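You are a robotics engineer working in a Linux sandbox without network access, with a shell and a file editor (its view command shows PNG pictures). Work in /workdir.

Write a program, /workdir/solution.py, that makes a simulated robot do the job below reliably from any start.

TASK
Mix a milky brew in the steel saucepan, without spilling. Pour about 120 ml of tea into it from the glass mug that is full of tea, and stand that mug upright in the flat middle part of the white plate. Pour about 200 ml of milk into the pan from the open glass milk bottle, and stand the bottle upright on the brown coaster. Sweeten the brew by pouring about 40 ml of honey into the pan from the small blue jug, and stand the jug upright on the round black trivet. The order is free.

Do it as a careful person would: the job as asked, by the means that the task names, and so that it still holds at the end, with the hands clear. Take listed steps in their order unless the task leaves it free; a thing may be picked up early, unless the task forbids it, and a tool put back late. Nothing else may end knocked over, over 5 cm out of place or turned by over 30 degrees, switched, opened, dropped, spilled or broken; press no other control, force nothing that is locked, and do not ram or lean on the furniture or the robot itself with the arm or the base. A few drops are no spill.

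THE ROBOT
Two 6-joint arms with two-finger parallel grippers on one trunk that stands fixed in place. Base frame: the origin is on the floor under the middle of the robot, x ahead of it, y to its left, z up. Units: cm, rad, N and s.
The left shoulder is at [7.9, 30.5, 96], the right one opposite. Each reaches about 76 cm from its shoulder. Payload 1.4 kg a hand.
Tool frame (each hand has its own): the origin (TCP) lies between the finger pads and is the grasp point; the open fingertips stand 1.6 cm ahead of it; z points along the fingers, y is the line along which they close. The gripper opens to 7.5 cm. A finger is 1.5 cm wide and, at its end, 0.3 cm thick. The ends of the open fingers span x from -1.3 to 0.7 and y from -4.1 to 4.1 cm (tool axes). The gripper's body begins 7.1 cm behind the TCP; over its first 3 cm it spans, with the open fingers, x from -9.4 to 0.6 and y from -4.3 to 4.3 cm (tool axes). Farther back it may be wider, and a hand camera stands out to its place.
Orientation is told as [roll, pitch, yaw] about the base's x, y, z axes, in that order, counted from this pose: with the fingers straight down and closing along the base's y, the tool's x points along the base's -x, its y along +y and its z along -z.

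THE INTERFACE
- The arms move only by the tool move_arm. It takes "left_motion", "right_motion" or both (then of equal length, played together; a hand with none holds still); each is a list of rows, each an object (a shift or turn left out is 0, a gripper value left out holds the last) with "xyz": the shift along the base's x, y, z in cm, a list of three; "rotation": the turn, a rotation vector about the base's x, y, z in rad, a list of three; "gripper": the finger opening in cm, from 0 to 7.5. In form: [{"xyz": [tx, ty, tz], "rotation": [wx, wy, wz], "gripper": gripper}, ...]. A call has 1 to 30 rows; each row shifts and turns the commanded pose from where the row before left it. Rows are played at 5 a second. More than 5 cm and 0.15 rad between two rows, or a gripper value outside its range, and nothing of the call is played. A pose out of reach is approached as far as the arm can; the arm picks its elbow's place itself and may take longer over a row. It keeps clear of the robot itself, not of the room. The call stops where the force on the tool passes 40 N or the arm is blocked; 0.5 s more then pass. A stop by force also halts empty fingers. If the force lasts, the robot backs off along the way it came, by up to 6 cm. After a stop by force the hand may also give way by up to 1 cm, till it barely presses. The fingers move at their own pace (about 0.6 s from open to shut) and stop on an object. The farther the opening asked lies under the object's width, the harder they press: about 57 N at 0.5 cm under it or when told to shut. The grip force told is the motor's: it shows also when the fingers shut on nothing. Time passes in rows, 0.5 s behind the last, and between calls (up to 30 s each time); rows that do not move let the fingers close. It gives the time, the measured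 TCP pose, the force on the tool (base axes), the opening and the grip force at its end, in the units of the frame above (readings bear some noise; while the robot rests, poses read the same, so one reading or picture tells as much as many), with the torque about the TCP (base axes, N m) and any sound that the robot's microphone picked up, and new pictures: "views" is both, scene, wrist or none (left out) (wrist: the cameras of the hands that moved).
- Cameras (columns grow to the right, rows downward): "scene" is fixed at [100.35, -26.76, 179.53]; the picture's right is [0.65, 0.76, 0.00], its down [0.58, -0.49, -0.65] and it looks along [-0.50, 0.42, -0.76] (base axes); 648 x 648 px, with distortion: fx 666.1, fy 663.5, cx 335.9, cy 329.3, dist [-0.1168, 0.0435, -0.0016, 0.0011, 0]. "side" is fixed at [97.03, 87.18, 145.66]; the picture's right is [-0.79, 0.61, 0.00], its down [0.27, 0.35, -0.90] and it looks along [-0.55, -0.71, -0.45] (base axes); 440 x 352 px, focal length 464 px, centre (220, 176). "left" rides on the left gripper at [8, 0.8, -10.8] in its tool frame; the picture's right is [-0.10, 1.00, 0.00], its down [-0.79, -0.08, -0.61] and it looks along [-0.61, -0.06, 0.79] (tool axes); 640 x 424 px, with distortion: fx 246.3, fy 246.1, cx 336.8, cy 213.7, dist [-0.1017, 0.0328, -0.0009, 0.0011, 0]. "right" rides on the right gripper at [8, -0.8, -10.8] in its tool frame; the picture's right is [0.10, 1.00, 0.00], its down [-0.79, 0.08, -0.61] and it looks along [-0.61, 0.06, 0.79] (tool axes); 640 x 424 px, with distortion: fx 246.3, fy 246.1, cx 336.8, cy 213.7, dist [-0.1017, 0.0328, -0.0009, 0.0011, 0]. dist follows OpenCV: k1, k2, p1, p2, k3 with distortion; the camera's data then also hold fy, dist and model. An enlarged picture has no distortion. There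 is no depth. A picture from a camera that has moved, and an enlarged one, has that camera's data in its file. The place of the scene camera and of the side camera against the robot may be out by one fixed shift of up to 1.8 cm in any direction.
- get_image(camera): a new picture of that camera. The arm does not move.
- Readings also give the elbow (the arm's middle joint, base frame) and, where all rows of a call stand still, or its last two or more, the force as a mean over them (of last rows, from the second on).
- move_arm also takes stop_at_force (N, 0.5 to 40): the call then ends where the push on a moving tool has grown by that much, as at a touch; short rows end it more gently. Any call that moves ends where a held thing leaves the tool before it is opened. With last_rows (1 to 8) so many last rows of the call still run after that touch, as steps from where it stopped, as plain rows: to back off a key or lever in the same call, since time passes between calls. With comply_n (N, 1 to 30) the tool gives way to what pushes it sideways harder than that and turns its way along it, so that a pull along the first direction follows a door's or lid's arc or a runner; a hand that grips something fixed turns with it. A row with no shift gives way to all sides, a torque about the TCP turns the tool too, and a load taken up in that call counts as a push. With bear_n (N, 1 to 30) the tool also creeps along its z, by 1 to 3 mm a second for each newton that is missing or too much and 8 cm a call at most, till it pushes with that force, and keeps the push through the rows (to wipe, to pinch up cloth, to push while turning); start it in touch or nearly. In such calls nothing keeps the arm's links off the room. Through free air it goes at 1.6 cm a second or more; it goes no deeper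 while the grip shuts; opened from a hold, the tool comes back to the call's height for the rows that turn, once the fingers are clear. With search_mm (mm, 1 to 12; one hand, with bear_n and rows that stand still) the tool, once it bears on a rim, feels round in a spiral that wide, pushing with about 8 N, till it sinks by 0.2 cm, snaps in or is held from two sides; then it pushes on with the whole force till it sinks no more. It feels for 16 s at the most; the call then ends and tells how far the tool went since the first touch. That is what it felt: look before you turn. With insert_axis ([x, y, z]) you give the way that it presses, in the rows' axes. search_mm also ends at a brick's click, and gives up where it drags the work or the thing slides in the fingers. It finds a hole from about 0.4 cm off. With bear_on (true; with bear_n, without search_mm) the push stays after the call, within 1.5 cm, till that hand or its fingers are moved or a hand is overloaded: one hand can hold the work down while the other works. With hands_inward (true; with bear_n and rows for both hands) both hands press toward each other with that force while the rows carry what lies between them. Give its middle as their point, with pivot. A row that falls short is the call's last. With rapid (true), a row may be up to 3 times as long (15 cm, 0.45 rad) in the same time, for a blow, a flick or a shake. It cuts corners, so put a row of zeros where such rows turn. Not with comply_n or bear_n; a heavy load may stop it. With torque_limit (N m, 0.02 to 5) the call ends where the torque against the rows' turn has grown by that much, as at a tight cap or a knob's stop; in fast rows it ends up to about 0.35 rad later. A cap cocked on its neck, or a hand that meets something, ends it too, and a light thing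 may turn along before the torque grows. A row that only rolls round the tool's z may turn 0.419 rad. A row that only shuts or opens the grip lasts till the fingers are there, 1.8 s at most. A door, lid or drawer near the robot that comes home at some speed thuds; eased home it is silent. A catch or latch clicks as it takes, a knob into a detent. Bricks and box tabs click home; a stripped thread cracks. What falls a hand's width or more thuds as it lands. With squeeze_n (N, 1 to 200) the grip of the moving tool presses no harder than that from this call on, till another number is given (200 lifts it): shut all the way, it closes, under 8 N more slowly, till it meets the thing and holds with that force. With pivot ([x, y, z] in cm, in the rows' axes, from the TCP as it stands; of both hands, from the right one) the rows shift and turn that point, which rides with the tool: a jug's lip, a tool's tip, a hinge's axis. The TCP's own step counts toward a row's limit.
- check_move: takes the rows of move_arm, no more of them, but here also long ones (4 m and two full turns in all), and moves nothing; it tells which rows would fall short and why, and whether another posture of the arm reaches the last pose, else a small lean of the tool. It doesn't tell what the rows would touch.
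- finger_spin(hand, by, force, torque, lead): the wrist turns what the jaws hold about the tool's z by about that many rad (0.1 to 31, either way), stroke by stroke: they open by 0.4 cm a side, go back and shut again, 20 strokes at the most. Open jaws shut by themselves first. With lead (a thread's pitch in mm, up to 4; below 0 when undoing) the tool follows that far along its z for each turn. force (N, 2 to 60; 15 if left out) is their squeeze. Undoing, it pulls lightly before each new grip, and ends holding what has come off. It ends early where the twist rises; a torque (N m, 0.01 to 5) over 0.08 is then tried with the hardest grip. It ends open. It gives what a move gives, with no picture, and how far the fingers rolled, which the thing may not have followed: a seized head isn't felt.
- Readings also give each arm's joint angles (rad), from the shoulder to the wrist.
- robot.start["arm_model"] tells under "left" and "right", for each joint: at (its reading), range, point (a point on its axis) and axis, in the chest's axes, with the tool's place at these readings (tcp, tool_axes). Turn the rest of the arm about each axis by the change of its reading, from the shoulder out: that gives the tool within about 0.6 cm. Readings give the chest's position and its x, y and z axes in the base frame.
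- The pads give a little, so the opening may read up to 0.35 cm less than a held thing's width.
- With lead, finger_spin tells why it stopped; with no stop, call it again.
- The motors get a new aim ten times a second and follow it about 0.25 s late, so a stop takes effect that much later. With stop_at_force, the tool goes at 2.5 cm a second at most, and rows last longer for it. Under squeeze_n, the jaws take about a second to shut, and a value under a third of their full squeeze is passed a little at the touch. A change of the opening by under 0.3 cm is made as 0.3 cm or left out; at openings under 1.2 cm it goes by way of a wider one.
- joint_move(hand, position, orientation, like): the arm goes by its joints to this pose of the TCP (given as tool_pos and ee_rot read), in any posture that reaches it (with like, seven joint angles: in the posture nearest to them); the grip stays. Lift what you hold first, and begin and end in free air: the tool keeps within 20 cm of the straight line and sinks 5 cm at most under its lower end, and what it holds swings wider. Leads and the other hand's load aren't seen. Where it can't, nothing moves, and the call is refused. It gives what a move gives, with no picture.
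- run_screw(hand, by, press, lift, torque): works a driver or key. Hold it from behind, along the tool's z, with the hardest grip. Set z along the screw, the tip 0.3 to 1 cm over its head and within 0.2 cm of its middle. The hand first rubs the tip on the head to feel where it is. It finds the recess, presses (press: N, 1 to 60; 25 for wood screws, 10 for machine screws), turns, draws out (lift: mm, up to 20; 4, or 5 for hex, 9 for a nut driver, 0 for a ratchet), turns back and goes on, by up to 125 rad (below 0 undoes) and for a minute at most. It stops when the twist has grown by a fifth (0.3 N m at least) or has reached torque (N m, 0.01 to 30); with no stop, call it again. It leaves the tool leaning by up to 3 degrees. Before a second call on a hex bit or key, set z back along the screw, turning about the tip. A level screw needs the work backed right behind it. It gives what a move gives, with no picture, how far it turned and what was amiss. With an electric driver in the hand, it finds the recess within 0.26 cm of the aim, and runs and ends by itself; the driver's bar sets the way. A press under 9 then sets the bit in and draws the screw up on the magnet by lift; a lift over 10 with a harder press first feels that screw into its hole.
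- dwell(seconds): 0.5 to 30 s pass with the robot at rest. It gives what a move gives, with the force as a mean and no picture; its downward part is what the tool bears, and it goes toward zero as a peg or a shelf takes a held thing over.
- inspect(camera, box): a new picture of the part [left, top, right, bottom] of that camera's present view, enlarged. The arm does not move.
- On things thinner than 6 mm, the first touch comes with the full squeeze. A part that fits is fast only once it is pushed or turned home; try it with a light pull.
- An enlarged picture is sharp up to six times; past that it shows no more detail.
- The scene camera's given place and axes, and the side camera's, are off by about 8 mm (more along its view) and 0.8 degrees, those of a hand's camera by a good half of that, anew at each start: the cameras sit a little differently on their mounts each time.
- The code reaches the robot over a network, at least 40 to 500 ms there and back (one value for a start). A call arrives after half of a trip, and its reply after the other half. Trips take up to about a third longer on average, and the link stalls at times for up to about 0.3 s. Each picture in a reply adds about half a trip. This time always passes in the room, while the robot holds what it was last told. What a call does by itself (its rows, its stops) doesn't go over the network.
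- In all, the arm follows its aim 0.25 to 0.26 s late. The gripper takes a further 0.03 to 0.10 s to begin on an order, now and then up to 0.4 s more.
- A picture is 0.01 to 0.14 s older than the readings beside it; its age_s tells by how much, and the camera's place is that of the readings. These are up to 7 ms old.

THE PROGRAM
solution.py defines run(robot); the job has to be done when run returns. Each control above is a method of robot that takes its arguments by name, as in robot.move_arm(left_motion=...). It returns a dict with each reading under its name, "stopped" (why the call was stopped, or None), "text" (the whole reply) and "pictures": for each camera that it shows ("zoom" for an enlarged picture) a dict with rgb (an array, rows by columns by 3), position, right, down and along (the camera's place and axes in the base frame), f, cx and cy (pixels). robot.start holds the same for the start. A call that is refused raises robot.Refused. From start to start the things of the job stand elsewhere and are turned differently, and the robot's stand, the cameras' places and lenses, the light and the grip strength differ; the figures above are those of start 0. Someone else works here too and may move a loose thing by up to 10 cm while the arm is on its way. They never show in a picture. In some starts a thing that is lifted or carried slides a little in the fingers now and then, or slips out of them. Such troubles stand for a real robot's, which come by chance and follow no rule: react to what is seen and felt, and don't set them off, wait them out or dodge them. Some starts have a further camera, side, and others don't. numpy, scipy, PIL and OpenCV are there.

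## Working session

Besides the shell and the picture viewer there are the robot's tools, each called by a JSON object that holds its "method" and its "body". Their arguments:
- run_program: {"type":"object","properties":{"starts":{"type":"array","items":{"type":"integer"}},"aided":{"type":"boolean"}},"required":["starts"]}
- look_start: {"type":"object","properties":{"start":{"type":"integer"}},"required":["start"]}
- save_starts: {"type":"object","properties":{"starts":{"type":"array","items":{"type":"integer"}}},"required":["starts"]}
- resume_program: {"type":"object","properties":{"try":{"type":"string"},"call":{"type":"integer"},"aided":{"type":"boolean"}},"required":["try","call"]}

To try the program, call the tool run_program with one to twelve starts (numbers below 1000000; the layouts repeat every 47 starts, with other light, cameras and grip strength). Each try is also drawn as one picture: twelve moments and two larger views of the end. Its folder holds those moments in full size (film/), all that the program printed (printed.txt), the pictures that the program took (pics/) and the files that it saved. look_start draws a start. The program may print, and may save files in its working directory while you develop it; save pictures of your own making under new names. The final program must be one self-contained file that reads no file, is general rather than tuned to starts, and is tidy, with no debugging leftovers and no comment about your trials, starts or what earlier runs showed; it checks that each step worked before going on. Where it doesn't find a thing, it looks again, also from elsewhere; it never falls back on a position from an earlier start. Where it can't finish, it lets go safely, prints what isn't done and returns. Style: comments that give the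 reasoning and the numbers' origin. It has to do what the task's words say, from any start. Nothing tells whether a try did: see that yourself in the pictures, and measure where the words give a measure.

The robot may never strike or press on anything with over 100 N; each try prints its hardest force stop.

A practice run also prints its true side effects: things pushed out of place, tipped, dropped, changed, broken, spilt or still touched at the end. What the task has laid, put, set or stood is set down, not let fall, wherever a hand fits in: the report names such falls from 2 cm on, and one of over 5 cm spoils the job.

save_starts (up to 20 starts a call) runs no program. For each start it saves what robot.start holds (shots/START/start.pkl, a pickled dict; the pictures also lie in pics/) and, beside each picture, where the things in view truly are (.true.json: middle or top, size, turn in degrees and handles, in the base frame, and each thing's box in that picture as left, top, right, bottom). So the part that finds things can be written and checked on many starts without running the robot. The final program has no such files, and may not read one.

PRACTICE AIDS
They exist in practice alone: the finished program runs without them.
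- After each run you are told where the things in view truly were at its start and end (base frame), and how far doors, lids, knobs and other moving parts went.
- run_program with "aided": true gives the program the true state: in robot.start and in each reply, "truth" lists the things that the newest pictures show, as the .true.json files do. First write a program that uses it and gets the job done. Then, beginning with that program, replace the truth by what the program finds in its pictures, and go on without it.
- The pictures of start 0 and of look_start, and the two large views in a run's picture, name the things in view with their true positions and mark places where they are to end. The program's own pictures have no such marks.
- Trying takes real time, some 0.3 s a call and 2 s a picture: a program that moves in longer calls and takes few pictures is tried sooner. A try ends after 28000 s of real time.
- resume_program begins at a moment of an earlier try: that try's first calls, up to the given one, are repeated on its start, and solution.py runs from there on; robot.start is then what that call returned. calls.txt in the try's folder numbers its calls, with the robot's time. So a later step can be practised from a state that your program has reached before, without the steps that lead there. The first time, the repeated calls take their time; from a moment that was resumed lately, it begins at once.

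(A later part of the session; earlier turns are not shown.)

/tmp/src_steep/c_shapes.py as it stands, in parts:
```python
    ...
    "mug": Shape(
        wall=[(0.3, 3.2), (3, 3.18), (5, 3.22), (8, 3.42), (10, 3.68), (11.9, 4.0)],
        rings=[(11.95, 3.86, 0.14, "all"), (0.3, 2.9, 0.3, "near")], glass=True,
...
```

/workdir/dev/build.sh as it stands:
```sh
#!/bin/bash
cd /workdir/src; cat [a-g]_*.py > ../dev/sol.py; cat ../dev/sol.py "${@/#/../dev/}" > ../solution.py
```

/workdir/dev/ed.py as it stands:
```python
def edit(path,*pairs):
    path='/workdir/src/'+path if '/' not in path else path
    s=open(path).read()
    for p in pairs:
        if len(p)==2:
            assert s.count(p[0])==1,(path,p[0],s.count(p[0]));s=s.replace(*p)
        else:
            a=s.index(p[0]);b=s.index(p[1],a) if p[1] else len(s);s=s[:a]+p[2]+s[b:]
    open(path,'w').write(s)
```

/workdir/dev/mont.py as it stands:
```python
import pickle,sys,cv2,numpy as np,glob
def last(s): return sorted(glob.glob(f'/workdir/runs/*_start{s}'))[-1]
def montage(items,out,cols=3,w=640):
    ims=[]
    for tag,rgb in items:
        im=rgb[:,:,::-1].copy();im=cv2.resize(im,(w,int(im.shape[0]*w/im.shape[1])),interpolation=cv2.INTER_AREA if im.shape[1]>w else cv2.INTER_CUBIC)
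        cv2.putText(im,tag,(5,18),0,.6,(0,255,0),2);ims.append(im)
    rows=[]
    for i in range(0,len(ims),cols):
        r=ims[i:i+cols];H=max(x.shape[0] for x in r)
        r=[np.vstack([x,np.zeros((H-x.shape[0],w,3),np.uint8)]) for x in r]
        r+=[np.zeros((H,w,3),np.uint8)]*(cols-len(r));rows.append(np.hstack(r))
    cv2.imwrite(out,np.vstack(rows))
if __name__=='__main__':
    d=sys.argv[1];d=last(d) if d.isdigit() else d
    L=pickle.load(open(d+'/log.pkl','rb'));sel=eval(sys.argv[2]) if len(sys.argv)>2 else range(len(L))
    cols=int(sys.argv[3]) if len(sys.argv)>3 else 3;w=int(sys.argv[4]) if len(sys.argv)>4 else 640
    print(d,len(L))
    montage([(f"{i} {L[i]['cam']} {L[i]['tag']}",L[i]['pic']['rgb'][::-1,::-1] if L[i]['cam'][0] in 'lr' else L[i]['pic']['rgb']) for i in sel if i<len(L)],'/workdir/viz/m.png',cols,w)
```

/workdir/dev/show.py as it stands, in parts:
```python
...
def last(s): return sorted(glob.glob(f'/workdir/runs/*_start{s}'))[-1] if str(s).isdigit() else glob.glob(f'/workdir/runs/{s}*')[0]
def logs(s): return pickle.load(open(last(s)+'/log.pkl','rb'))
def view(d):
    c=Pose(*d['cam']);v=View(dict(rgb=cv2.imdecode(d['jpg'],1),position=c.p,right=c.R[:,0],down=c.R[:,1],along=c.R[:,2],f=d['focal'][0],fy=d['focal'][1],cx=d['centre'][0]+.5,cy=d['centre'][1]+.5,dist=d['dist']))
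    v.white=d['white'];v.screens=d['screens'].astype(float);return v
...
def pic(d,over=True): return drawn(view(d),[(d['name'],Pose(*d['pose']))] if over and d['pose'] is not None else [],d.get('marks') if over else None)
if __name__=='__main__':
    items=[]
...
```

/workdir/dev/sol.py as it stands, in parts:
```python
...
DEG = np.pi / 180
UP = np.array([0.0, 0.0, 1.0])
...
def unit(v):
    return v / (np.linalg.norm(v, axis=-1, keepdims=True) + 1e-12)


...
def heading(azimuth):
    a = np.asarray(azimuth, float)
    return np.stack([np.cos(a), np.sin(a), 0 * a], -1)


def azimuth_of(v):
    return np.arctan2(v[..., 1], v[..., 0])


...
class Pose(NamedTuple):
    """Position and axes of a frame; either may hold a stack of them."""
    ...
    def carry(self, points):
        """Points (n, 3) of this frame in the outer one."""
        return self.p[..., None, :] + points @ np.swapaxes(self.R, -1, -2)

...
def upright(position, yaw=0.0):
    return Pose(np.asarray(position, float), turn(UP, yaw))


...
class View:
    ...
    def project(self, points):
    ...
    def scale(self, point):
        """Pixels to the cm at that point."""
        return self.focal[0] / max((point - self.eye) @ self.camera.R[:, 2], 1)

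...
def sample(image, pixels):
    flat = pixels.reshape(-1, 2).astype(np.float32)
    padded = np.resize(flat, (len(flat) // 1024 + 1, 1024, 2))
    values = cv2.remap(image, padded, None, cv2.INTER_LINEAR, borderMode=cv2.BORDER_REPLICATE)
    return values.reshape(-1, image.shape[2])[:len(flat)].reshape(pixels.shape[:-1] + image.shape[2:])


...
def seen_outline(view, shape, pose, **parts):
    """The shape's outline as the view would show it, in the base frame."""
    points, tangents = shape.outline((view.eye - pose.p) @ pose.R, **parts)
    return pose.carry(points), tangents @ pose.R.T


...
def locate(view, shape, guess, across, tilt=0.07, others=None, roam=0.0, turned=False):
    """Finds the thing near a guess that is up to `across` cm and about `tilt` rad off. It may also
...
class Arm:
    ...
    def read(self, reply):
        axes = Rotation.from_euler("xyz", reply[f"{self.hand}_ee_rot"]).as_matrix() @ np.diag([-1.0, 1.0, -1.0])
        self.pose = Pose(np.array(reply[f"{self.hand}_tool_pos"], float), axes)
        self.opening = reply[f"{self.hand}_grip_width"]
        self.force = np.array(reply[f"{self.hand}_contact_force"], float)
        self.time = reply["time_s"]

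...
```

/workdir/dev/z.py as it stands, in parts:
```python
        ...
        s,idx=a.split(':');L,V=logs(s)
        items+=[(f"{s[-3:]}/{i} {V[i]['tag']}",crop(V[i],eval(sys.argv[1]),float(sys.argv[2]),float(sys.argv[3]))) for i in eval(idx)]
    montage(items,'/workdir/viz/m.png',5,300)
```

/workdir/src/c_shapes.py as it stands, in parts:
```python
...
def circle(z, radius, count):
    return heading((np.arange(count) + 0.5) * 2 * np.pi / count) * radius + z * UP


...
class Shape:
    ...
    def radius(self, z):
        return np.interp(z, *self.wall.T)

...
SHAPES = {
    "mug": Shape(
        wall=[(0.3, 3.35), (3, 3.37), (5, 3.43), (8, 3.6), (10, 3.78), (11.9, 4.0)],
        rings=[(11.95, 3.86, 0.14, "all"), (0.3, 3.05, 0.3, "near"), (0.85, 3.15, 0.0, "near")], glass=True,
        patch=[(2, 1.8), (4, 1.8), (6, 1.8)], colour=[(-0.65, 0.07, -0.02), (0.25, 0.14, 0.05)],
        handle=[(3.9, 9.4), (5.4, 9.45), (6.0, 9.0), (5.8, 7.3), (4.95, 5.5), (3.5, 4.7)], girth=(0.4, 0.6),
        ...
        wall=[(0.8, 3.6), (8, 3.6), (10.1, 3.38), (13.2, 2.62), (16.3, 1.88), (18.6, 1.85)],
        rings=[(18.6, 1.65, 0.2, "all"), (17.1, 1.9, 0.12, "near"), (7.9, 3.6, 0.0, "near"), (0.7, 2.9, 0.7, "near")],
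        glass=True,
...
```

{"method": "run_program", "body": {"starts": [1,2], "aided": true}}

```text
start 1: the program ran to its end; ended at 174 s after 107 calls; force stops 0; side effects: coaster on the floor; spilled 35 ml or g; something was spilt; picture: runs/023_start1/film.png
truly, at the start (base frame, cm): glass mug middle [51.1, -14.1, 96.1], turned -135.0 degrees; steel saucepan middle [57.0, -4.0, 96.2], turned -90.0 degrees; white plate top [46.7, -38.1, 90.8], turned -100.0 degrees; glass milk bottle middle [51.9, 38.1, 99.4], turned -1.0 degrees; coaster top [40.3, 28.5, 90.6], turned -175.0 degrees; milk jug middle [38.4, -11.1, 95.0], turned -98.0 degrees; trivet top [77.1, -11.6, 91.8], turned 87.0 degrees; coaster middle [40.3, 28.5, 90.3], turned -175.0 degrees; white plate middle [46.7, -38.1, 91.0], turned -100.0 degrees; teaspoon middle [45.0, -60.0, 90.7], turned 0.0 degrees; tea strainer middle [66.5, -45.0, 92.4], turned 82.0 degrees; top drawer unit drawer middle [59.1, 5.0, 77.9], slid to 0.0 (shut 0.0, open 47.5); tea cupboard drawer middle [59.2, -57.5, 77.9], slid to 0.0 (shut 0.0, open 47.5); cooktop plus key middle [67.8, 47.6, 95.8], slid to -0.0 (shut 0.0, open 0.2); cooktop minus key middle [67.8, 52.7, 95.8], slid to -0.0 (shut 0.0, open 0.2)
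truly, at the end (base frame, cm): glass mug middle [51.1, -14.1, 96.1], turned -135.0 degrees; steel saucepan middle [57.0, -4.0, 96.2], turned -90.0 degrees; white plate top [46.7, -38.1, 90.8], turned -100.0 degrees; glass milk bottle middle [51.9, 38.1, 99.4], turned -1.0 degrees; coaster top [-10.6, 45.6, 0.6], turned 143.0 degrees; milk jug middle [39.3, -13.0, 95.0], turned -87.0 degrees; trivet top [77.1, -11.6, 91.8], turned 87.0 degrees; top drawer unit drawer middle [59.1, 5.0, 77.9], slid to 0.0 (shut 0.0, open 47.5); white plate middle [46.7, -38.1, 91.0], turned -100.0 degrees; teaspoon middle [45.0, -60.0, 90.7], turned 0.0 degrees; trivet middle [77.1, -11.6, 90.9], turned 87.0 degrees; second drawer unit drawer middle [59.1, 5.0, 63.5], slid to 0.0 (shut 0.0, open 47.5)
truly, parts that move: top drawer unit drawer slides from 0 (shut) to 475 (open) mm: 0 at the start, 0 to 0 on the way, 0 at the end; tea cupboard drawer slides from 0 (shut) to 475 (open) mm: 0 at the start, 0 to 0 on the way, 0 at the end; cooktop plus key slides from 0 (shut) to 2 (open) mm: -0 at the start, -0 to -0 on the way, -0 at the end; cooktop minus key slides from 0 (shut) to 2 (open) mm: -0 at the start, -0 to -0 on the way, -0 at the end; second drawer unit drawer slides from 0 (shut) to 475 (open) mm: 0 at the start, 0 to 0 on the way, 0 at the end
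jug l -0.4 top 87.7 85 Traceback (most recent call last):
  File "solution.py", line 1254, in travel
    legs, room = arm.mover().route(arm.aim, end, without(self.things, arm.vessel))
                 ~~~~~~~~~~~~~~~~~^^^^^^^^^^^^^^^^^^^^^^^^^^^^^^^^^^^^^^^^^^^^^^^^
  File "solution.py", line 860, in route
    ends = min(self.clearance(chain(start, end), things), 2.5)
                              ~~~~~^^^^^^^^^^^^
  File "solution.py", line 94, in chain
    paths = [path.full() for path in paths]
             ^^^^^^^^^
AttributeError: 'NoneType' object has no attribute 'full'

start 2: the program ran to its end; ended at 502 s after 300 calls; force stops 0; side effects: coaster on the floor; spilled 48 ml or g; coaster was pushed out of place; something was spilt; picture: runs/023_start2/film.png
truly, at the start (base frame, cm): glass mug middle [51.1, -4.1, 96.1], turned -135.0 degrees; steel saucepan middle [57.0, 6.0, 96.2], turned -90.0 degrees; white plate top [49.0, -21.0, 90.8], turned -90.0 degrees; glass milk bottle middle [65.6, 30.7, 99.4], turned 99.0 degrees; coaster top [42.4, 31.5, 90.6], turned 96.0 degrees; milk jug middle [40.2, 17.4, 95.0], turned 78.0 degrees; trivet top [70.0, -8.0, 91.8], turned -90.0 degrees; coaster middle [42.4, 31.5, 90.3], turned 96.0 degrees; white plate middle [49.0, -21.0, 91.0], turned -90.0 degrees; teaspoon middle [45.0, -50.0, 90.7], turned 0.0 degrees; top drawer unit drawer middle [59.1, 15.0, 77.9], slid to 0.0 (shut 0.0, open 47.5); tea cupboard drawer middle [59.2, -47.5, 77.9], slid to 0.0 (shut 0.0, open 47.5); tea strainer middle [66.5, -35.0, 92.4], turned 82.0 degrees; second drawer unit drawer middle [59.1, 15.0, 63.5], slid to 0.0 (shut 0.0, open 47.5)
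truly, at the end (base frame, cm): glass mug middle [48.2, -19.9, 96.9], turned 148.0 degrees; steel saucepan middle [57.4, 5.9, 96.2], turned -88.0 degrees; white plate top [49.0, -21.0, 90.8], turned -90.0 degrees; glass milk bottle middle [44.0, 32.4, 99.4], turned 133.0 degrees; coaster top [-3.0, 27.9, 3.0], turned 156.0 degrees; milk jug middle [41.6, 17.7, 95.0], turned 59.0 degrees; trivet top [70.0, -8.0, 91.8], turned -90.0 degrees; teaspoon middle [45.0, -50.0, 90.7], turned 0.0 degrees
truly, parts that move: top drawer unit drawer slides from 0 (shut) to 475 (open) mm: 0 at the start, 0 to 0 on the way, 0 at the end; tea cupboard drawer slides from 0 (shut) to 475 (open) mm: 0 at the start, 0 to 0 on the way, 0 at the end; second drawer unit drawer slides from 0 (shut) to 475 (open) mm: 0 at the start, 0 to 0 on the way, 0 at the end; cooktop plus key slides from 0 (shut) to 2 (open) mm: -0 at the start, -0 to -0 on the way, -0 at the end; cooktop minus key slides from 0 (shut) to 2 (open) mm: -0 at the start, -0 to -0 on the way, -0 at the end; cooktop power key slides from 0 (shut) to 2 (open) mm: -0 at the start, -0 to -0 on the way, -0 at the end
jug l 1.1 top 86.3 90 mug l 2.0 bottle l 1.3
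```

View /workdir/runs/023_start1/film.png

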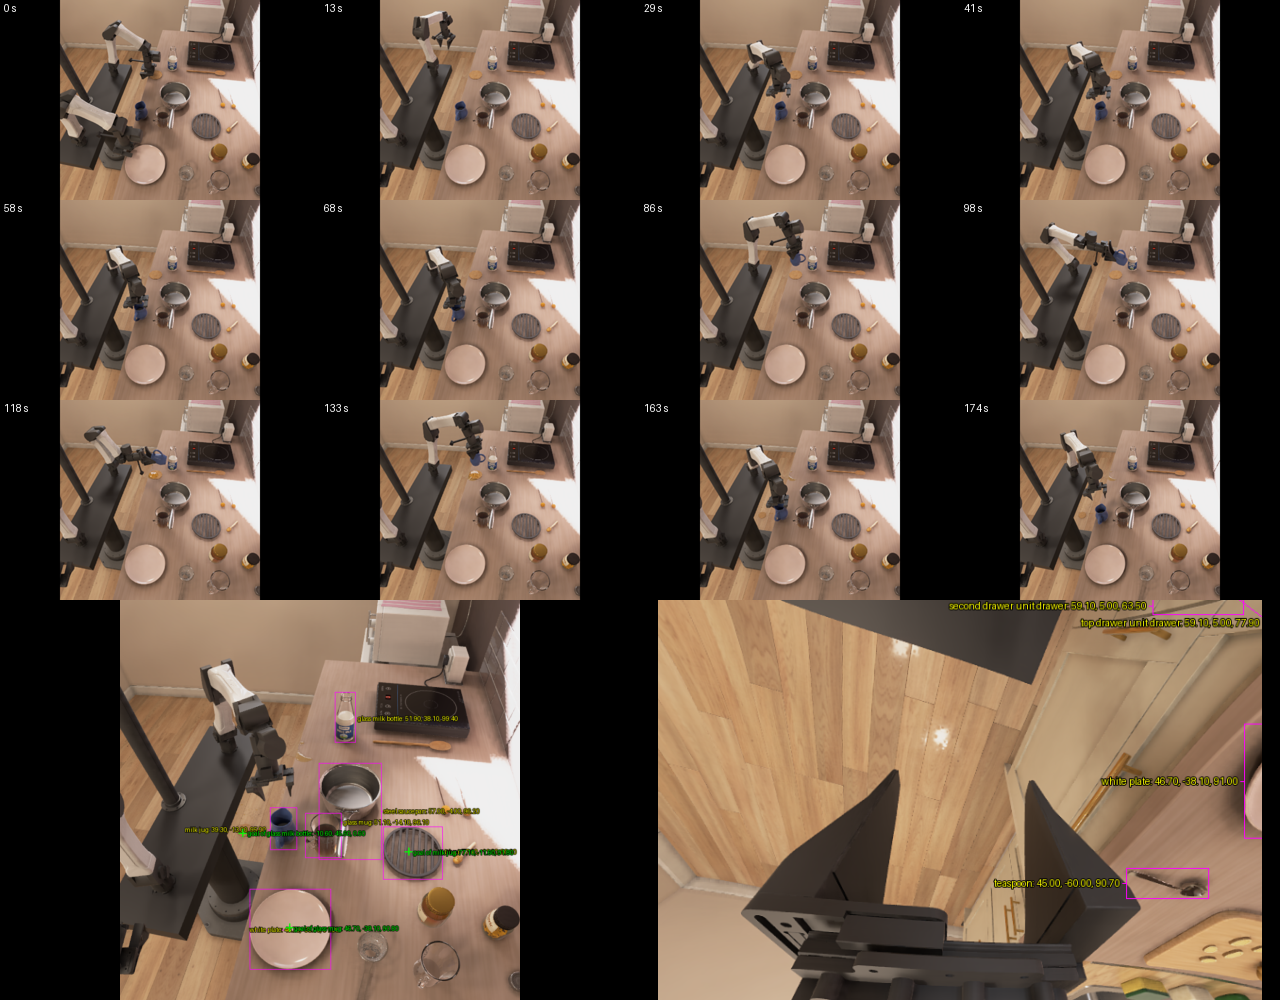

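```bash
cd /workdir/dev; export OMP_NUM_THREADS=1 OPENBLAS_NUM_THREADS=1; python3 - <<'E'
from show import *
for s in (1,2):
    L,V=logs(s);prev=None
    for i,(k,kw,r) in enumerate(L):
        c=[t for t in r.get('truth') or [] if t['name']=='coaster']
        if c:
            p=c[0].get('top',c[0].get('centre'))
            if prev is None or np.abs(np.array(p)-prev)[:2].max()>.3: print(s,i,k,r.get('time_s'),p)
            prev=np.array(p)
E
head -32 /workdir/runs/023_start1/out.txt | cut -c1-130
```

```text
1 0 move_arm 2.8 [40.3, 28.5, 90.6]
1 91 move_arm 145.8 [-10.6, 45.6, 0.8]
2 0 move_arm 2.6 [42.4, 31.5, 90.6]
2 102 move_arm 147.6 [40.7, 31.9, 93.4]
2 103 move_arm 150.0 [14.9, 42.9, 6.8]
2 104 move_arm 151.7 [3.5, 38.8, 5.4]
2 105 move_arm 154.5 [1.4, 36.2, 1.4]
2 106 inspect None [1.3, 35.9, 1.0]
2 107 move_arm 158.2 [-3.0, 27.8, 3.0]
   #1 t=2.8 left n=10 [25.93 29.83 99.59] F [-1.2 -1.1 -2.2] w 7.51 0.0 
   #2 t=6.3 left n=14 [ 11.17  49.33 100.02] F [ 0.1 -2.1 -0.7] w 7.51 0.0 
   #3 t=9.1 right n=10 [ 25.89 -30.22  99.67] F [-1.9  0.5 -1.5] w 7.51 0.0 
   #4 t=12.7 right n=14 [ 11.25 -49.38 100.01] F [ 1.4  2.9 -2.6] w 7.51 0.0 
   #6 t=17.5 left n=18 [ 29.61  26.75 113.58] F [-0.5  1.3 -3.6] w 7.51 0.1 
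travel room -8.7
   #8 t=23.4 left n=21 [ 37.06  -9.9  103.89] F [ 6.1 -4.7  1.4] w 7.51 0.0 
peek -8.751361367541246 1.005593528729708
travel room -8.7
   #11 t=26.0 left n=7 [ 37.87  -4.67 101.63] F [ 4.7 -5.7  3.1] w 7.51 0.0  left hand out of reach, approached as far as the arm 
   #12 t=27.7 left n=5 [ 38.14  -2.92 102.29] F [ 2.2 -3.6  1. ] w 7.51 0.1 
   #13 t=29.3 left n=4 [ 38.02  -2.79 102.3 ] F [ 4.1 -4.8  2.5] w 7.51 0.0 
   #14 t=30.8 left n=4 [ 37.82  -2.61 102.37] F [ 3.6 -3.9  2.5] w 7.51 0.1 
   #15 t=32.4 left n=4 [ 37.81  -2.53 102.34] F [ 6.1 -6.2  2.9] w 7.51 0.0 
seen [-0.23  0.17  0.45] [ 2.03 -2.69] 0.97
   #17 t=34.6 left n=5 [ 37.63  -2.68 101.97] F [ 0.2  0.  -0.3] w 7.51 0.0 
   #18 t=36.4 left n=5 [ 38.    -3.47 101.03] F [-4.8  4.7 -3.2] w 7.51 0.0 
   #19 t=37.9 left n=4 [ 38.04  -3.58 101.02] F [-4.3  3.9 -3. ] w 7.51 0.0 
   #20 t=39.4 left n=4 [ 38.04  -3.71 101.09] F [-4.1  5.2 -3.5] w 7.51 0.2 
   #21 t=41.0 left n=4 [ 38.    -3.65 101.14] F [-4.3  5.  -3. ] w 7.51 0.1 
seen [-0.41  0.08  0.45] [ 2.12 -2.82] 0.97
   #23 t=43.4 left n=6 [37.37 -5.56 99.62] F [ 1.7 -1.2  1.9] w 7.51 0.1 
   #24 t=44.9 left n=4 [37.27 -5.62 99.55] F [-4.8  6.8 -2.6] w 7.51 0.1 
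   #25 t=46.4 left n=4 [37.25 -5.64 99.28] F [ 3.2 -2.5  2. ] w 7.51 0.1 
   #26 t=48.0 left n=4 [37.26 -5.64 99.27] F [-2.9  3.5 -1.6] w 7.51 0.1 
   #27 t=49.5 left n=4 [37.25 -5.63 99.  ] F [ 3.7 -2.5  2.1] w 7.51 0.0 
seen [-0.4   0.1   0.47] [ 2.2  -2.49] 1.0
   #29 t=51.9 left n=6 [37.26 -6.94 98.72] F [1.1 1.5 2.1] w 7.51 0.0 
   #30 t=53.4 left n=4 [37.39 -7.46 98.26] F [ 3.9 -1.2  2.4] w 7.51 0.1 
   #31 t=55.0 left n=4 [36.92 -7.78 98.24] F [-0.9  2.7  0.4] w 7.51 0.0 
   #32 t=56.5 left n=4 [36.9  -7.76 98.25] F [-0.4  2.6 -0.8] w 7.51 0.1 
   #33 t=58.2 left n=4 [36.94 -7.81 98.17] F [ 3.5 -2.7  3. ] w 7.51 0.1 
```

```bash
cd /workdir/dev; export OMP_NUM_THREADS=1 OPENBLAS_NUM_THREADS=1; grep -nE "#(8[0-9]|9[0-3]) |travel" /workdir/runs/023_start1/out.txt | tail -14| cut -c1-130; grep -nE "#(9[4-9]|10[0-5]) " /workdir/runs/023_start2/out.txt | cut -c1-130; python3 show.py 1 "?"; python3 show.py 1,2 "h0|h2|back|gauge jug" 5 384 x
```

```text
6:travel room -8.7
9:travel room -8.7
44:travel room -2.9
67:   #82 t=125.1 left n=5 [ 40.98  26.75 105.67] F [ 0.1  1.9 -6.9] w 6.05 52.0 
68:   #85 t=131.4 left n=15 [ 39.25  25.93 109.86] F [-5.1  1.5 -7.2] w 6.05 51.9 
69:   #86 t=132.9 left n=4 [ 39.31  26.53 109.62] F [ -7.9   1.5 -10. ] w 6.05 51.6 
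70:   #87 t=134.5 left n=4 [ 39.31  26.55 109.63] F [-4.5 -0.6 -5.9] w 6.05 52.2 
71:   #88 t=136.0 left n=4 [ 39.31  26.55 109.63] F [-3.1  0.  -6.8] w 6.05 52.1 
72:   #89 t=137.5 left n=4 [ 39.32  26.56 109.63] F [-2.8 -0.1 -6. ] w 6.05 51.2 
73:travel room -0.1
74:   #92 t=145.8 left n=27 [ 37.87  -7.51 102.66] F [-4.4  4.8 -6.6] w 6.05 51.6  heard: thud, thud
75:   #93 t=147.5 left n=5 [ 38.46  -7.12 101.95] F [-6.1  4.2 -5.3] w 6.05 51.0 
102:    C.travel(a,best[1]);v=C.eyes.wide(a.hand,name);p,s=locate(v,SHAPES[name],T[name],2.5)
104:  File "solution.py", line 1254, in travel
76:   #94 t=131.7 left n=4 [ 39.7   15.37 103.34] F [-2.4  1.6 -4.1] w 6.01 55.8 
77:   #95 t=133.1 left n=4 [ 39.64  15.23 103.31] F [-3.3  2.8 -4.8] w 6.01 55.6 
78:   #96 t=134.6 left n=4 [ 39.71  15.18 103.28] F [ 0.8 -0.2 -1.5] w 6.01 56.3 
79:   #97 t=136.8 left n=8 [ 40.18  16.35 100.53] F [ 4.2 -3.2  0. ] w 6.01 55.7 
80:   #98 t=138.4 left n=5 [ 39.72  15.58 100.5 ] F [-6.   4.9 -7.2] w 6.01 56.2 
81:   #99 t=139.9 left n=4 [ 39.65  15.33 100.54] F [-3.2  2.3 -5.7] w 6.01 55.5 
82:   #100 t=141.3 left n=4 [ 39.72  15.29 100.53] F [-0.5  1.8 -4.1] w 6.01 55.7 
83:   #101 t=142.7 left n=4 [ 39.7   15.3  100.53] F [-2.7  1.4 -3.8] w 6.01 55.9 
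84:   #102 t=145.2 left n=9 [39.74 15.23 99.4 ] F [ 4.3 -1.5  3. ] w 6.01 55.5 
86:   #103 t=147.6 left n=9 [39.55 15.29 99.33] F [ 2.8 -1.2  9.1] w 6.01 55.4 
88:   #104 t=150.0 left n=9 [39.73 16.12 99.46] F [ 3.1 -2.9  2.3] w 6.01 55.9  heard: thud
89:   #105 t=151.7 left n=4 [40.11 16.3  99.49] F [ 0.7 -1.6  0.5] w 7.49 0.0  heard: thud
[(0, 'peek', 'jug'), (1, 'take', 'jug'), (2, 'take', 'jug'), (3, 'take', 'jug'), (4, 'take', 'jug'), (5, 'hold', 'jug'), (6, 'gauge', 'jug'), (7, 'ready', 'jug'), (8, 't59.0', 'jug'), (9, 't61.0', 'jug'), (10, 't63.0', 'jug'), (11, 't65.0', 'jug'), (12, 't67.0', 'jug'), (13, 't69.0', 'jug'), (14, 't71.0', 'jug'), (15, 't73.0', 'jug'), (16, 't75.0', 'jug'), (17, 'h0', 'jug'), (18, 'h1', 'jug'), (19, 'h2', 'jug'), (20, 'back', 'jug'), (21, 'gauge', 'jug'), (22, 'after', 'jug')]
```

View /workdir/viz/m.png

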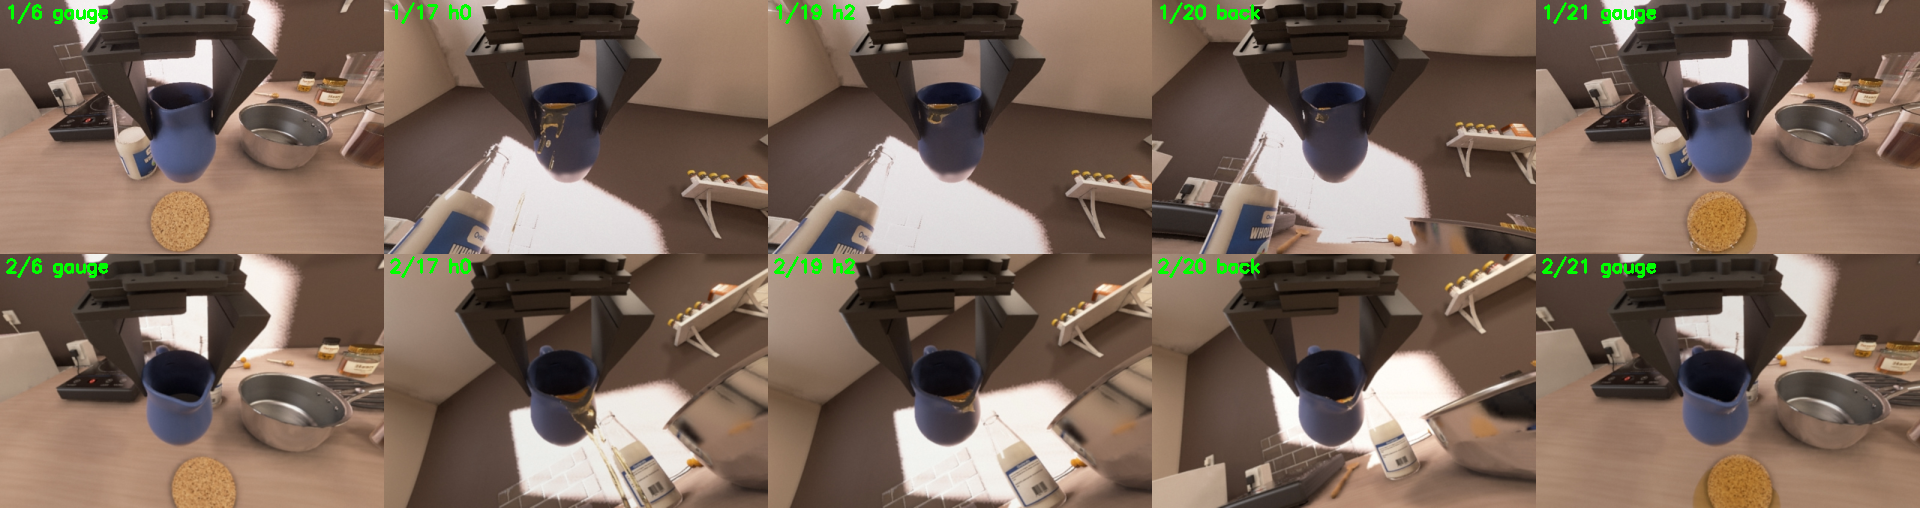

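```bash
cd /workdir/dev; export OMP_NUM_THREADS=1 OPENBLAS_NUM_THREADS=1; python3 show.py 2 "?" | cut -c300-; grep -E "^seen" /workdir/runs/023_start2/out.txt | tail -8; cat > zz.py <<'E'
from show import *
from mont import montage
def crop(d,z,half,w=480,pose=None,marks=None,outline=True):
    v=view(d);p=pose or Pose(*d['pose']);c=p.carry(np.array([[0,0,z]],float))[0];u=v.project(c);h=half*v.scale(c)
    M=np.array([[2*h/w,0,u[0]-h],[0,2*h/w,u[1]-h]])
    im=cv2.warpAffine(v.rgb,M,(w,w),flags=cv2.WARP_INVERSE_MAP|cv2.INTER_CUBIC)
    def put(P,col):
        for q in (v.project(P)-u+h)*w/(2*h):
            if np.abs(q).max()<3000: cv2.circle(im,(int(q[0]*16),int(q[1]*16)),18,col,-1,cv2.LINE_AA,4)
    if outline: put(seen_outline(v,SHAPES[d['name']],p)[0],(0,255,0))
    if marks is not None: put(marks,(255,0,255))
    return im[::-1,::-1].copy() if v.camera.R[:,1]@p.R[:,2]>0 else im
if __name__=='__main__':
    items=[]
    for a in sys.argv[3:]:
        s,idx=a.split(':');L,V=logs(s)
        items+=[(f"{s[-3:]}/{i} {V[i]['tag']}",crop(V[i],float(sys.argv[1]),float(sys.argv[2]))) for i in eval(idx)]
    montage(items,'/workdir/viz/m.png',4,480)
E
python3 - <<'E'
from zz import *
L,V=logs(2);m=[i for i,d in enumerate(V) if d['name']=='mug'];b=[i for i,d in enumerate(V) if d['name']=='bottle']
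montage([(f"{i} {V[i]['tag']}",crop(V[i],6,8)) for i in [m[0],m[2],m[4],m[5]]]+[(f"{i} {V[i]['tag']}",crop(V[i],9,11)) for i in [b[0],b[2],b[4],b[5]]],'/workdir/viz/m.png',4,480)
E
```

```text
t71.0', 'jug'), (15, 't73.0', 'jug'), (16, 't75.0', 'jug'), (17, 'h0', 'jug'), (18, 'h1', 'jug'), (19, 'h2', 'jug'), (20, 'back', 'jug'), (21, 'gauge', 'jug'), (22, 'after', 'jug'), (23, 'peek', 'jug'), (24, 'take', 'mug'), (25, 'take', 'mug'), (26, 'take', 'mug'), (27, 'take', 'mug'), (28, 'shut', 'mug'), (29, 'gauge', 'mug'), (30, 'ready', 'mug'), (31, 'gauge', 'mug'), (32, 'ready', 'mug'), (33, 'gauge', 'mug'), (34, 'after', 'mug'), (35, 'take', 'bottle'), (36, 'take', 'bottle'), (37, 'take', 'bottle'), (38, 'take', 'bottle'), (39, 'shut', 'bottle'), (40, 'gauge', 'bottle'), (41, 'ready', 'bottle'), (42, 'gauge', 'bottle'), (43, 'ready', 'bottle'), (44, 'gauge', 'bottle'), (45, 'after', 'bottle')]
seen [ 0.12 -0.18  0.28] [3.92 1.65] 0.5
seen [0.26 0.06 0.33] [4.27 1.51] 0.52
seen [0.21 0.01 0.35] [5.59 2.44] 0.49
seen [0.31 0.26 0.37] [5.19 3.28] 0.47
seen [ 1.07 -0.51  0.24] [-7.27  2.39] 0.68
seen [ 0.82 -0.32  0.27] [-7.17  2.11] 0.71
seen [ 0.57 -0.03  0.14] [-6.24  1.24] 0.66
seen [ 0.54 -0.01  0.01] [-5.6   1.23] 0.8
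```

View /workdir/viz/m.png

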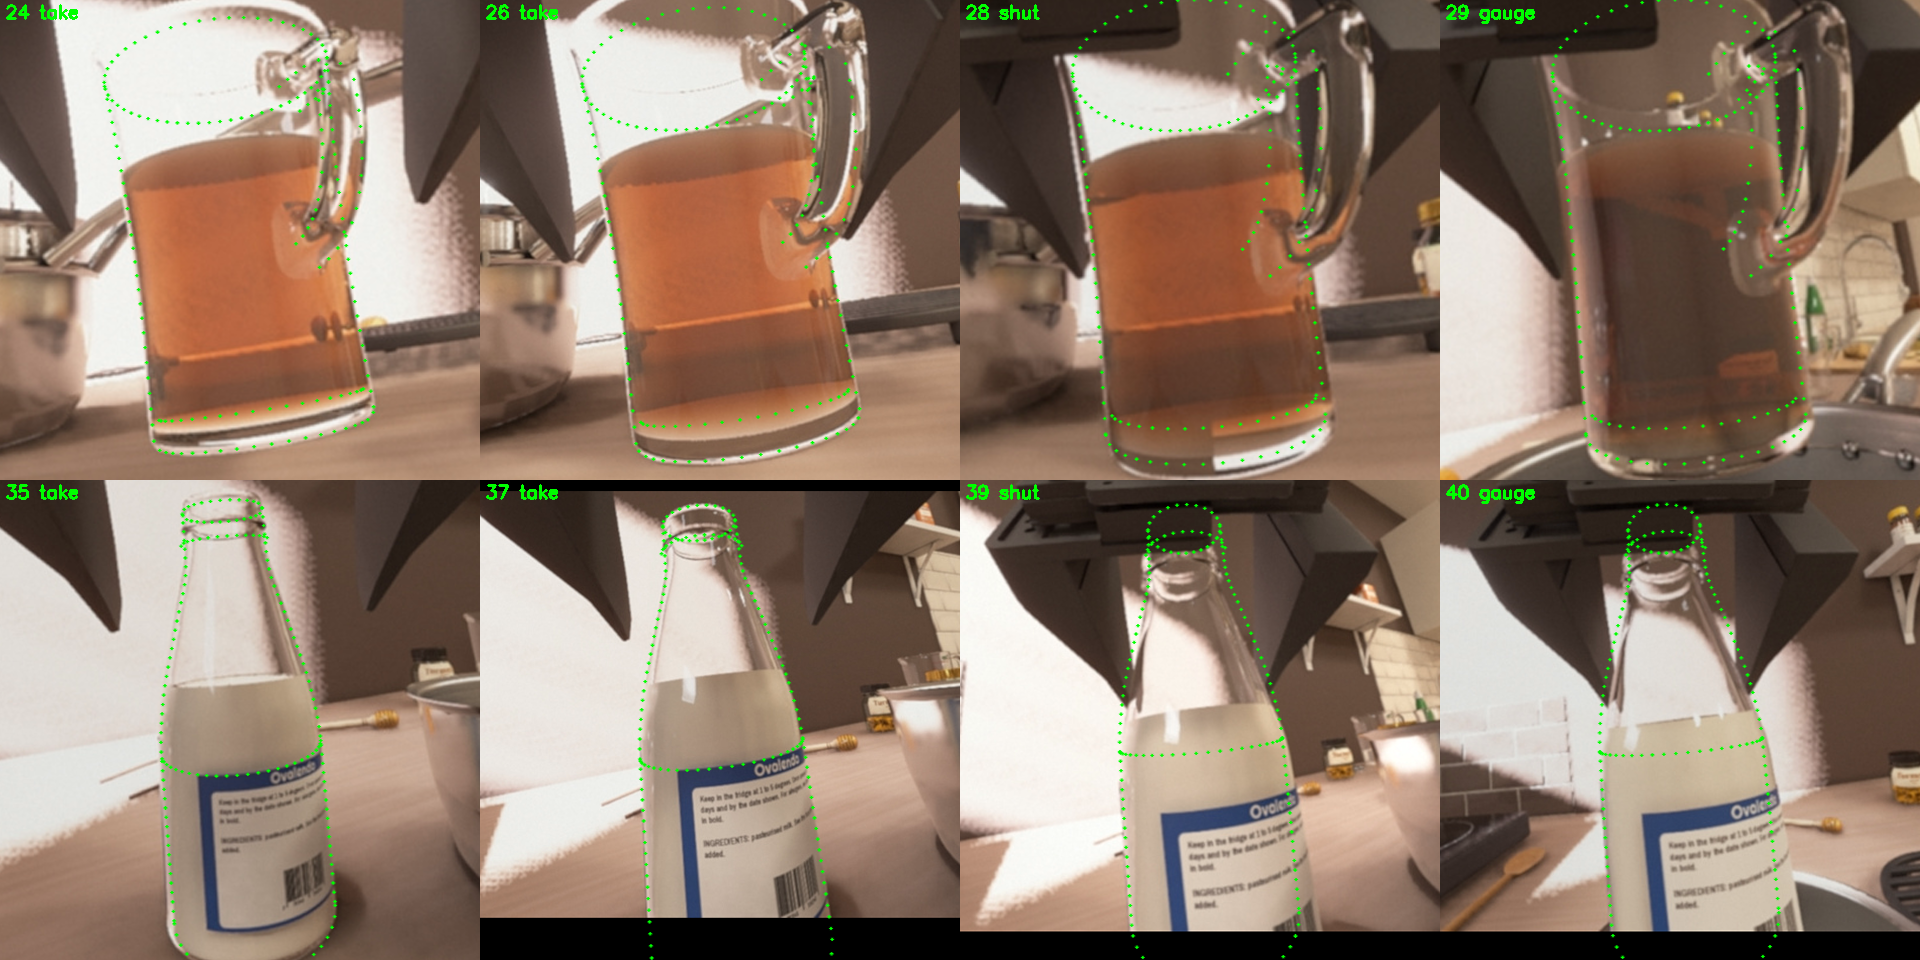

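```bash
cd /workdir/dev; export OMP_NUM_THREADS=1 OPENBLAS_NUM_THREADS=1; python3 - <<'E'
from zz import *
L,V=logs(2);print([(d['tag'],d['name'][0],float(d['tilt']),d['true'],d.get('read_top')) for d in V if d['tag'] in('gauge','ready')])
for s in ['022_start19','011_start0']:
    print(open(last(s)+'/out.txt').read().count('seen'),[l.strip() for l in open(last(s)+'/out.txt') if l.startswith('seen')])
# unwrap the bottle from fixed-camera zooms
import json
items=[]
for s in ['010_start0','010_start19','010_start29','010_start4','010_start5','009_start37']:
    L,V=logs(s);d=[d for d in V if d['name']=='bottle'][0];v=view(d);p=Pose(*d['pose'])
    yaw=[t for r in L for t in r[2].get('truth') or [] if t['name']=='glass milk bottle'][0]['yaw']
    az=np.arange(-180,180,.5)*DEG;z=np.arange(12,0,-.05);r=SHAPES['bottle'].radius(z)
    q=upright(p.p,yaw*DEG);P=heading(az)[None]*r[:,None,None]+z[:,None,None]*UP
    W=q.carry(P.reshape(-1,3)).reshape(P.shape);im=sample(v.rgb,v.project(W)).copy()
    im[:,(heading(az+yaw*DEG)@unit((v.eye-p.p)*[1,1,0]))<.1]=0
    for a in range(0,720,60): im[-12:,a]=255
    for k in range(0,240,20): im[k,::8]=(255,0,0)
    items.append((s,im))
montage(items,'/workdir/viz/m.png',2,720)
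E
```

```text
[('gauge', 'j', 14.3, 18, None), ('ready', 'j', 56.6, 60, None), ('gauge', 'j', 13.4, 17, None), ('gauge', 'm', 2.5, 4, None), ('ready', 'm', 42.4, 39, np.float64(59.5)), ('gauge', 'm', 1.7, 3, None), ('ready', 'm', 42.8, 39, np.float64(69.3)), ('gauge', 'm', 1.9, 4, None), ('gauge', 'b', 1.9, 8, None), ('ready', 'b', 70.5, 69, np.float64(81.2)), ('gauge', 'b', 2.2, 3, None), ('ready', 'b', 70.2, 68, np.float64(89.6)), ('gauge', 'b', 2.0, 3, None)]
4 ['seen [ 0.29 -0.66 -0.18] [1.04 1.73] 0.87', 'seen [ 0.18 -0.83 -0.08] [0.88 2.11] 0.77', 'seen [ 0.37 -0.77 -0.07] [0.09 2.13] 0.75', 'seen [-0.04 -0.5  -0.6 ] [2.24 0.99] 0.72']
8 ['seen [ 0.64  0.47 -0.91] [ 0.09 -1.71] 0.76', 'seen [ 0.72  0.4  -0.63] [-0.37 -1.92] 0.75', 'seen [ 0.53  0.65 -1.81] [-0.01 -1.67] 0.67', 'seen [ 0.44  0.59 -1.63] [-0.24 -1.14] 0.72', 'seen [ 0.57  0.48 -1.04] [ 2.16 -0.83] 0.71', 'seen [ 0.15  0.42 -1.14] [ 3.16 -0.52] 0.71', 'seen [ 0.16  0.39 -1.04] [ 3.25 -0.59] 0.82', 'seen [-0.04  0.34 -0.86] [ 3.52 -0.96] 0.78']
```

View /workdir/viz/m.png

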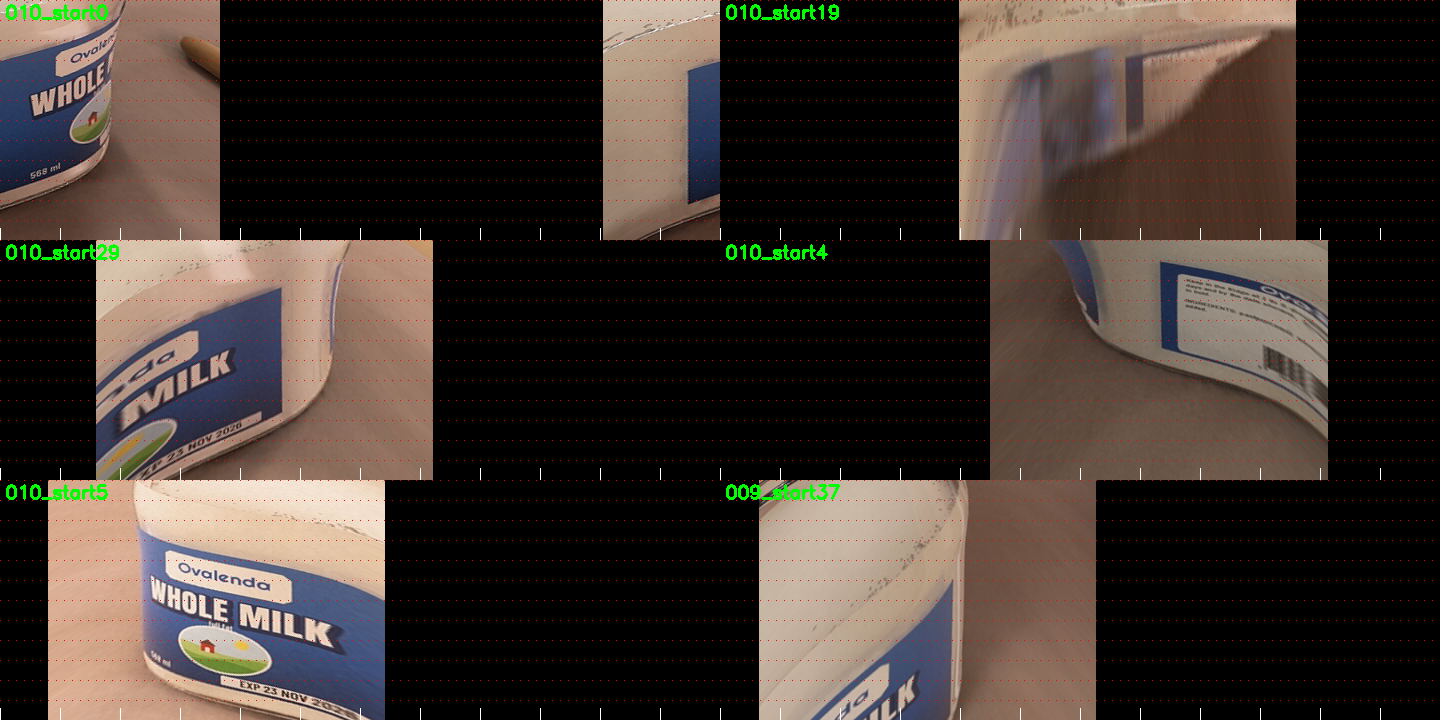

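```bash
cd /workdir/dev; export OMP_NUM_THREADS=1 OPENBLAS_NUM_THREADS=1; python3 - <<'E'
from ed import edit
edit('c_shapes.py',
 ("wall=[(0.3, 3.35), (3, 3.37), (5, 3.43), (8, 3.6), (10, 3.78), (11.9, 4.0)]","wall=[(0.3, 3.2), (3, 3.18), (5, 3.22), (8, 3.42), (10, 3.68), (11.9, 4.0)]"),
 ('(0.3, 3.05, 0.3, "near"), (0.85, 3.15, 0.0, "near")]','(0.3, 2.9, 0.3, "near"), (0.6, 3.05, 0.0, "near")]'),
 (' (7.9, 3.6, 0.0, "near"),',''))
E
./build.sh; cat > q.py <<'E'
from zz import *
items=[]
src=[(s,None) for s in ['010_start0','010_start29','010_start4','010_start5','009_start37']]+[('023_start2',35),('022_start9',0),('022_start19',0)]
for s,i in src:
    L,V=logs(s);d=[d for d in V if d['name']=='bottle'][0] if i is None else V[i];v=view(d);p=Pose(*d['pose'])
    yaw=[t for r in L for t in r[2].get('truth') or [] if t['name']=='glass milk bottle'][0]['yaw']
    p,sure=locate(v,SHAPES['bottle'],upright(p.p,0),4 if i is None else 1.5,.02 if i is None else .07)
    print(s,p.p-d['pose'][0],p.R[:2,2]/DEG,sure)
    az=np.arange(-180,180,.5)*DEG;z=np.arange(12,0,-.05);r=SHAPES['bottle'].radius(z)
    q=p@upright(np.zeros(3),yaw*DEG-azimuth_of(p.R[:,0]));P=heading(az)[None]*r[:,None,None]+z[:,None,None]*UP
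    W=q.carry(P.reshape(-1,3)).reshape(P.shape);im=sample(v.rgb,v.project(W)).copy()
    im[:,(heading(az+yaw*DEG)@unit((v.eye-p.p)*[1,1,0]))<.2]=0
    for a in range(0,720,60): im[-12:,a]=255
    for k in range(0,240,20): im[k,::8]=(255,0,0)
    items.append((s,im))
montage(items,'/workdir/viz/m.png',2,720)
E
python3 q.py
```

```text
010_start0 [-2.3   0.5  -0.25] [-0.59  1.26] 0.9287000242704881
010_start29 [-1.4  -1.3  -1.02] [-0.46 -0.34] 1.0922685286678702
010_start4 [ 0.37 -3.81 -1.44] [ 0.74 -0.64] 1.0014842800619865
010_start5 [ 1.67 -0.19 -0.8 ] [0.79 1.18] 0.939282377919631
009_start37 [-0.95  2.82 -1.42] [ 0.71 -0.91] 1.0608399692887849
023_start2 [-0.89  0.59  0.61] [ 0.54 -2.39] 0.7514375122102306
022_start9 [ 0.1   0.01 -0.05] [ 2.26 -2.07] 0.7204881726001781
022_start19 [-0.12  0.06  0.03] [2.02 1.31] 0.8425907669788177
```

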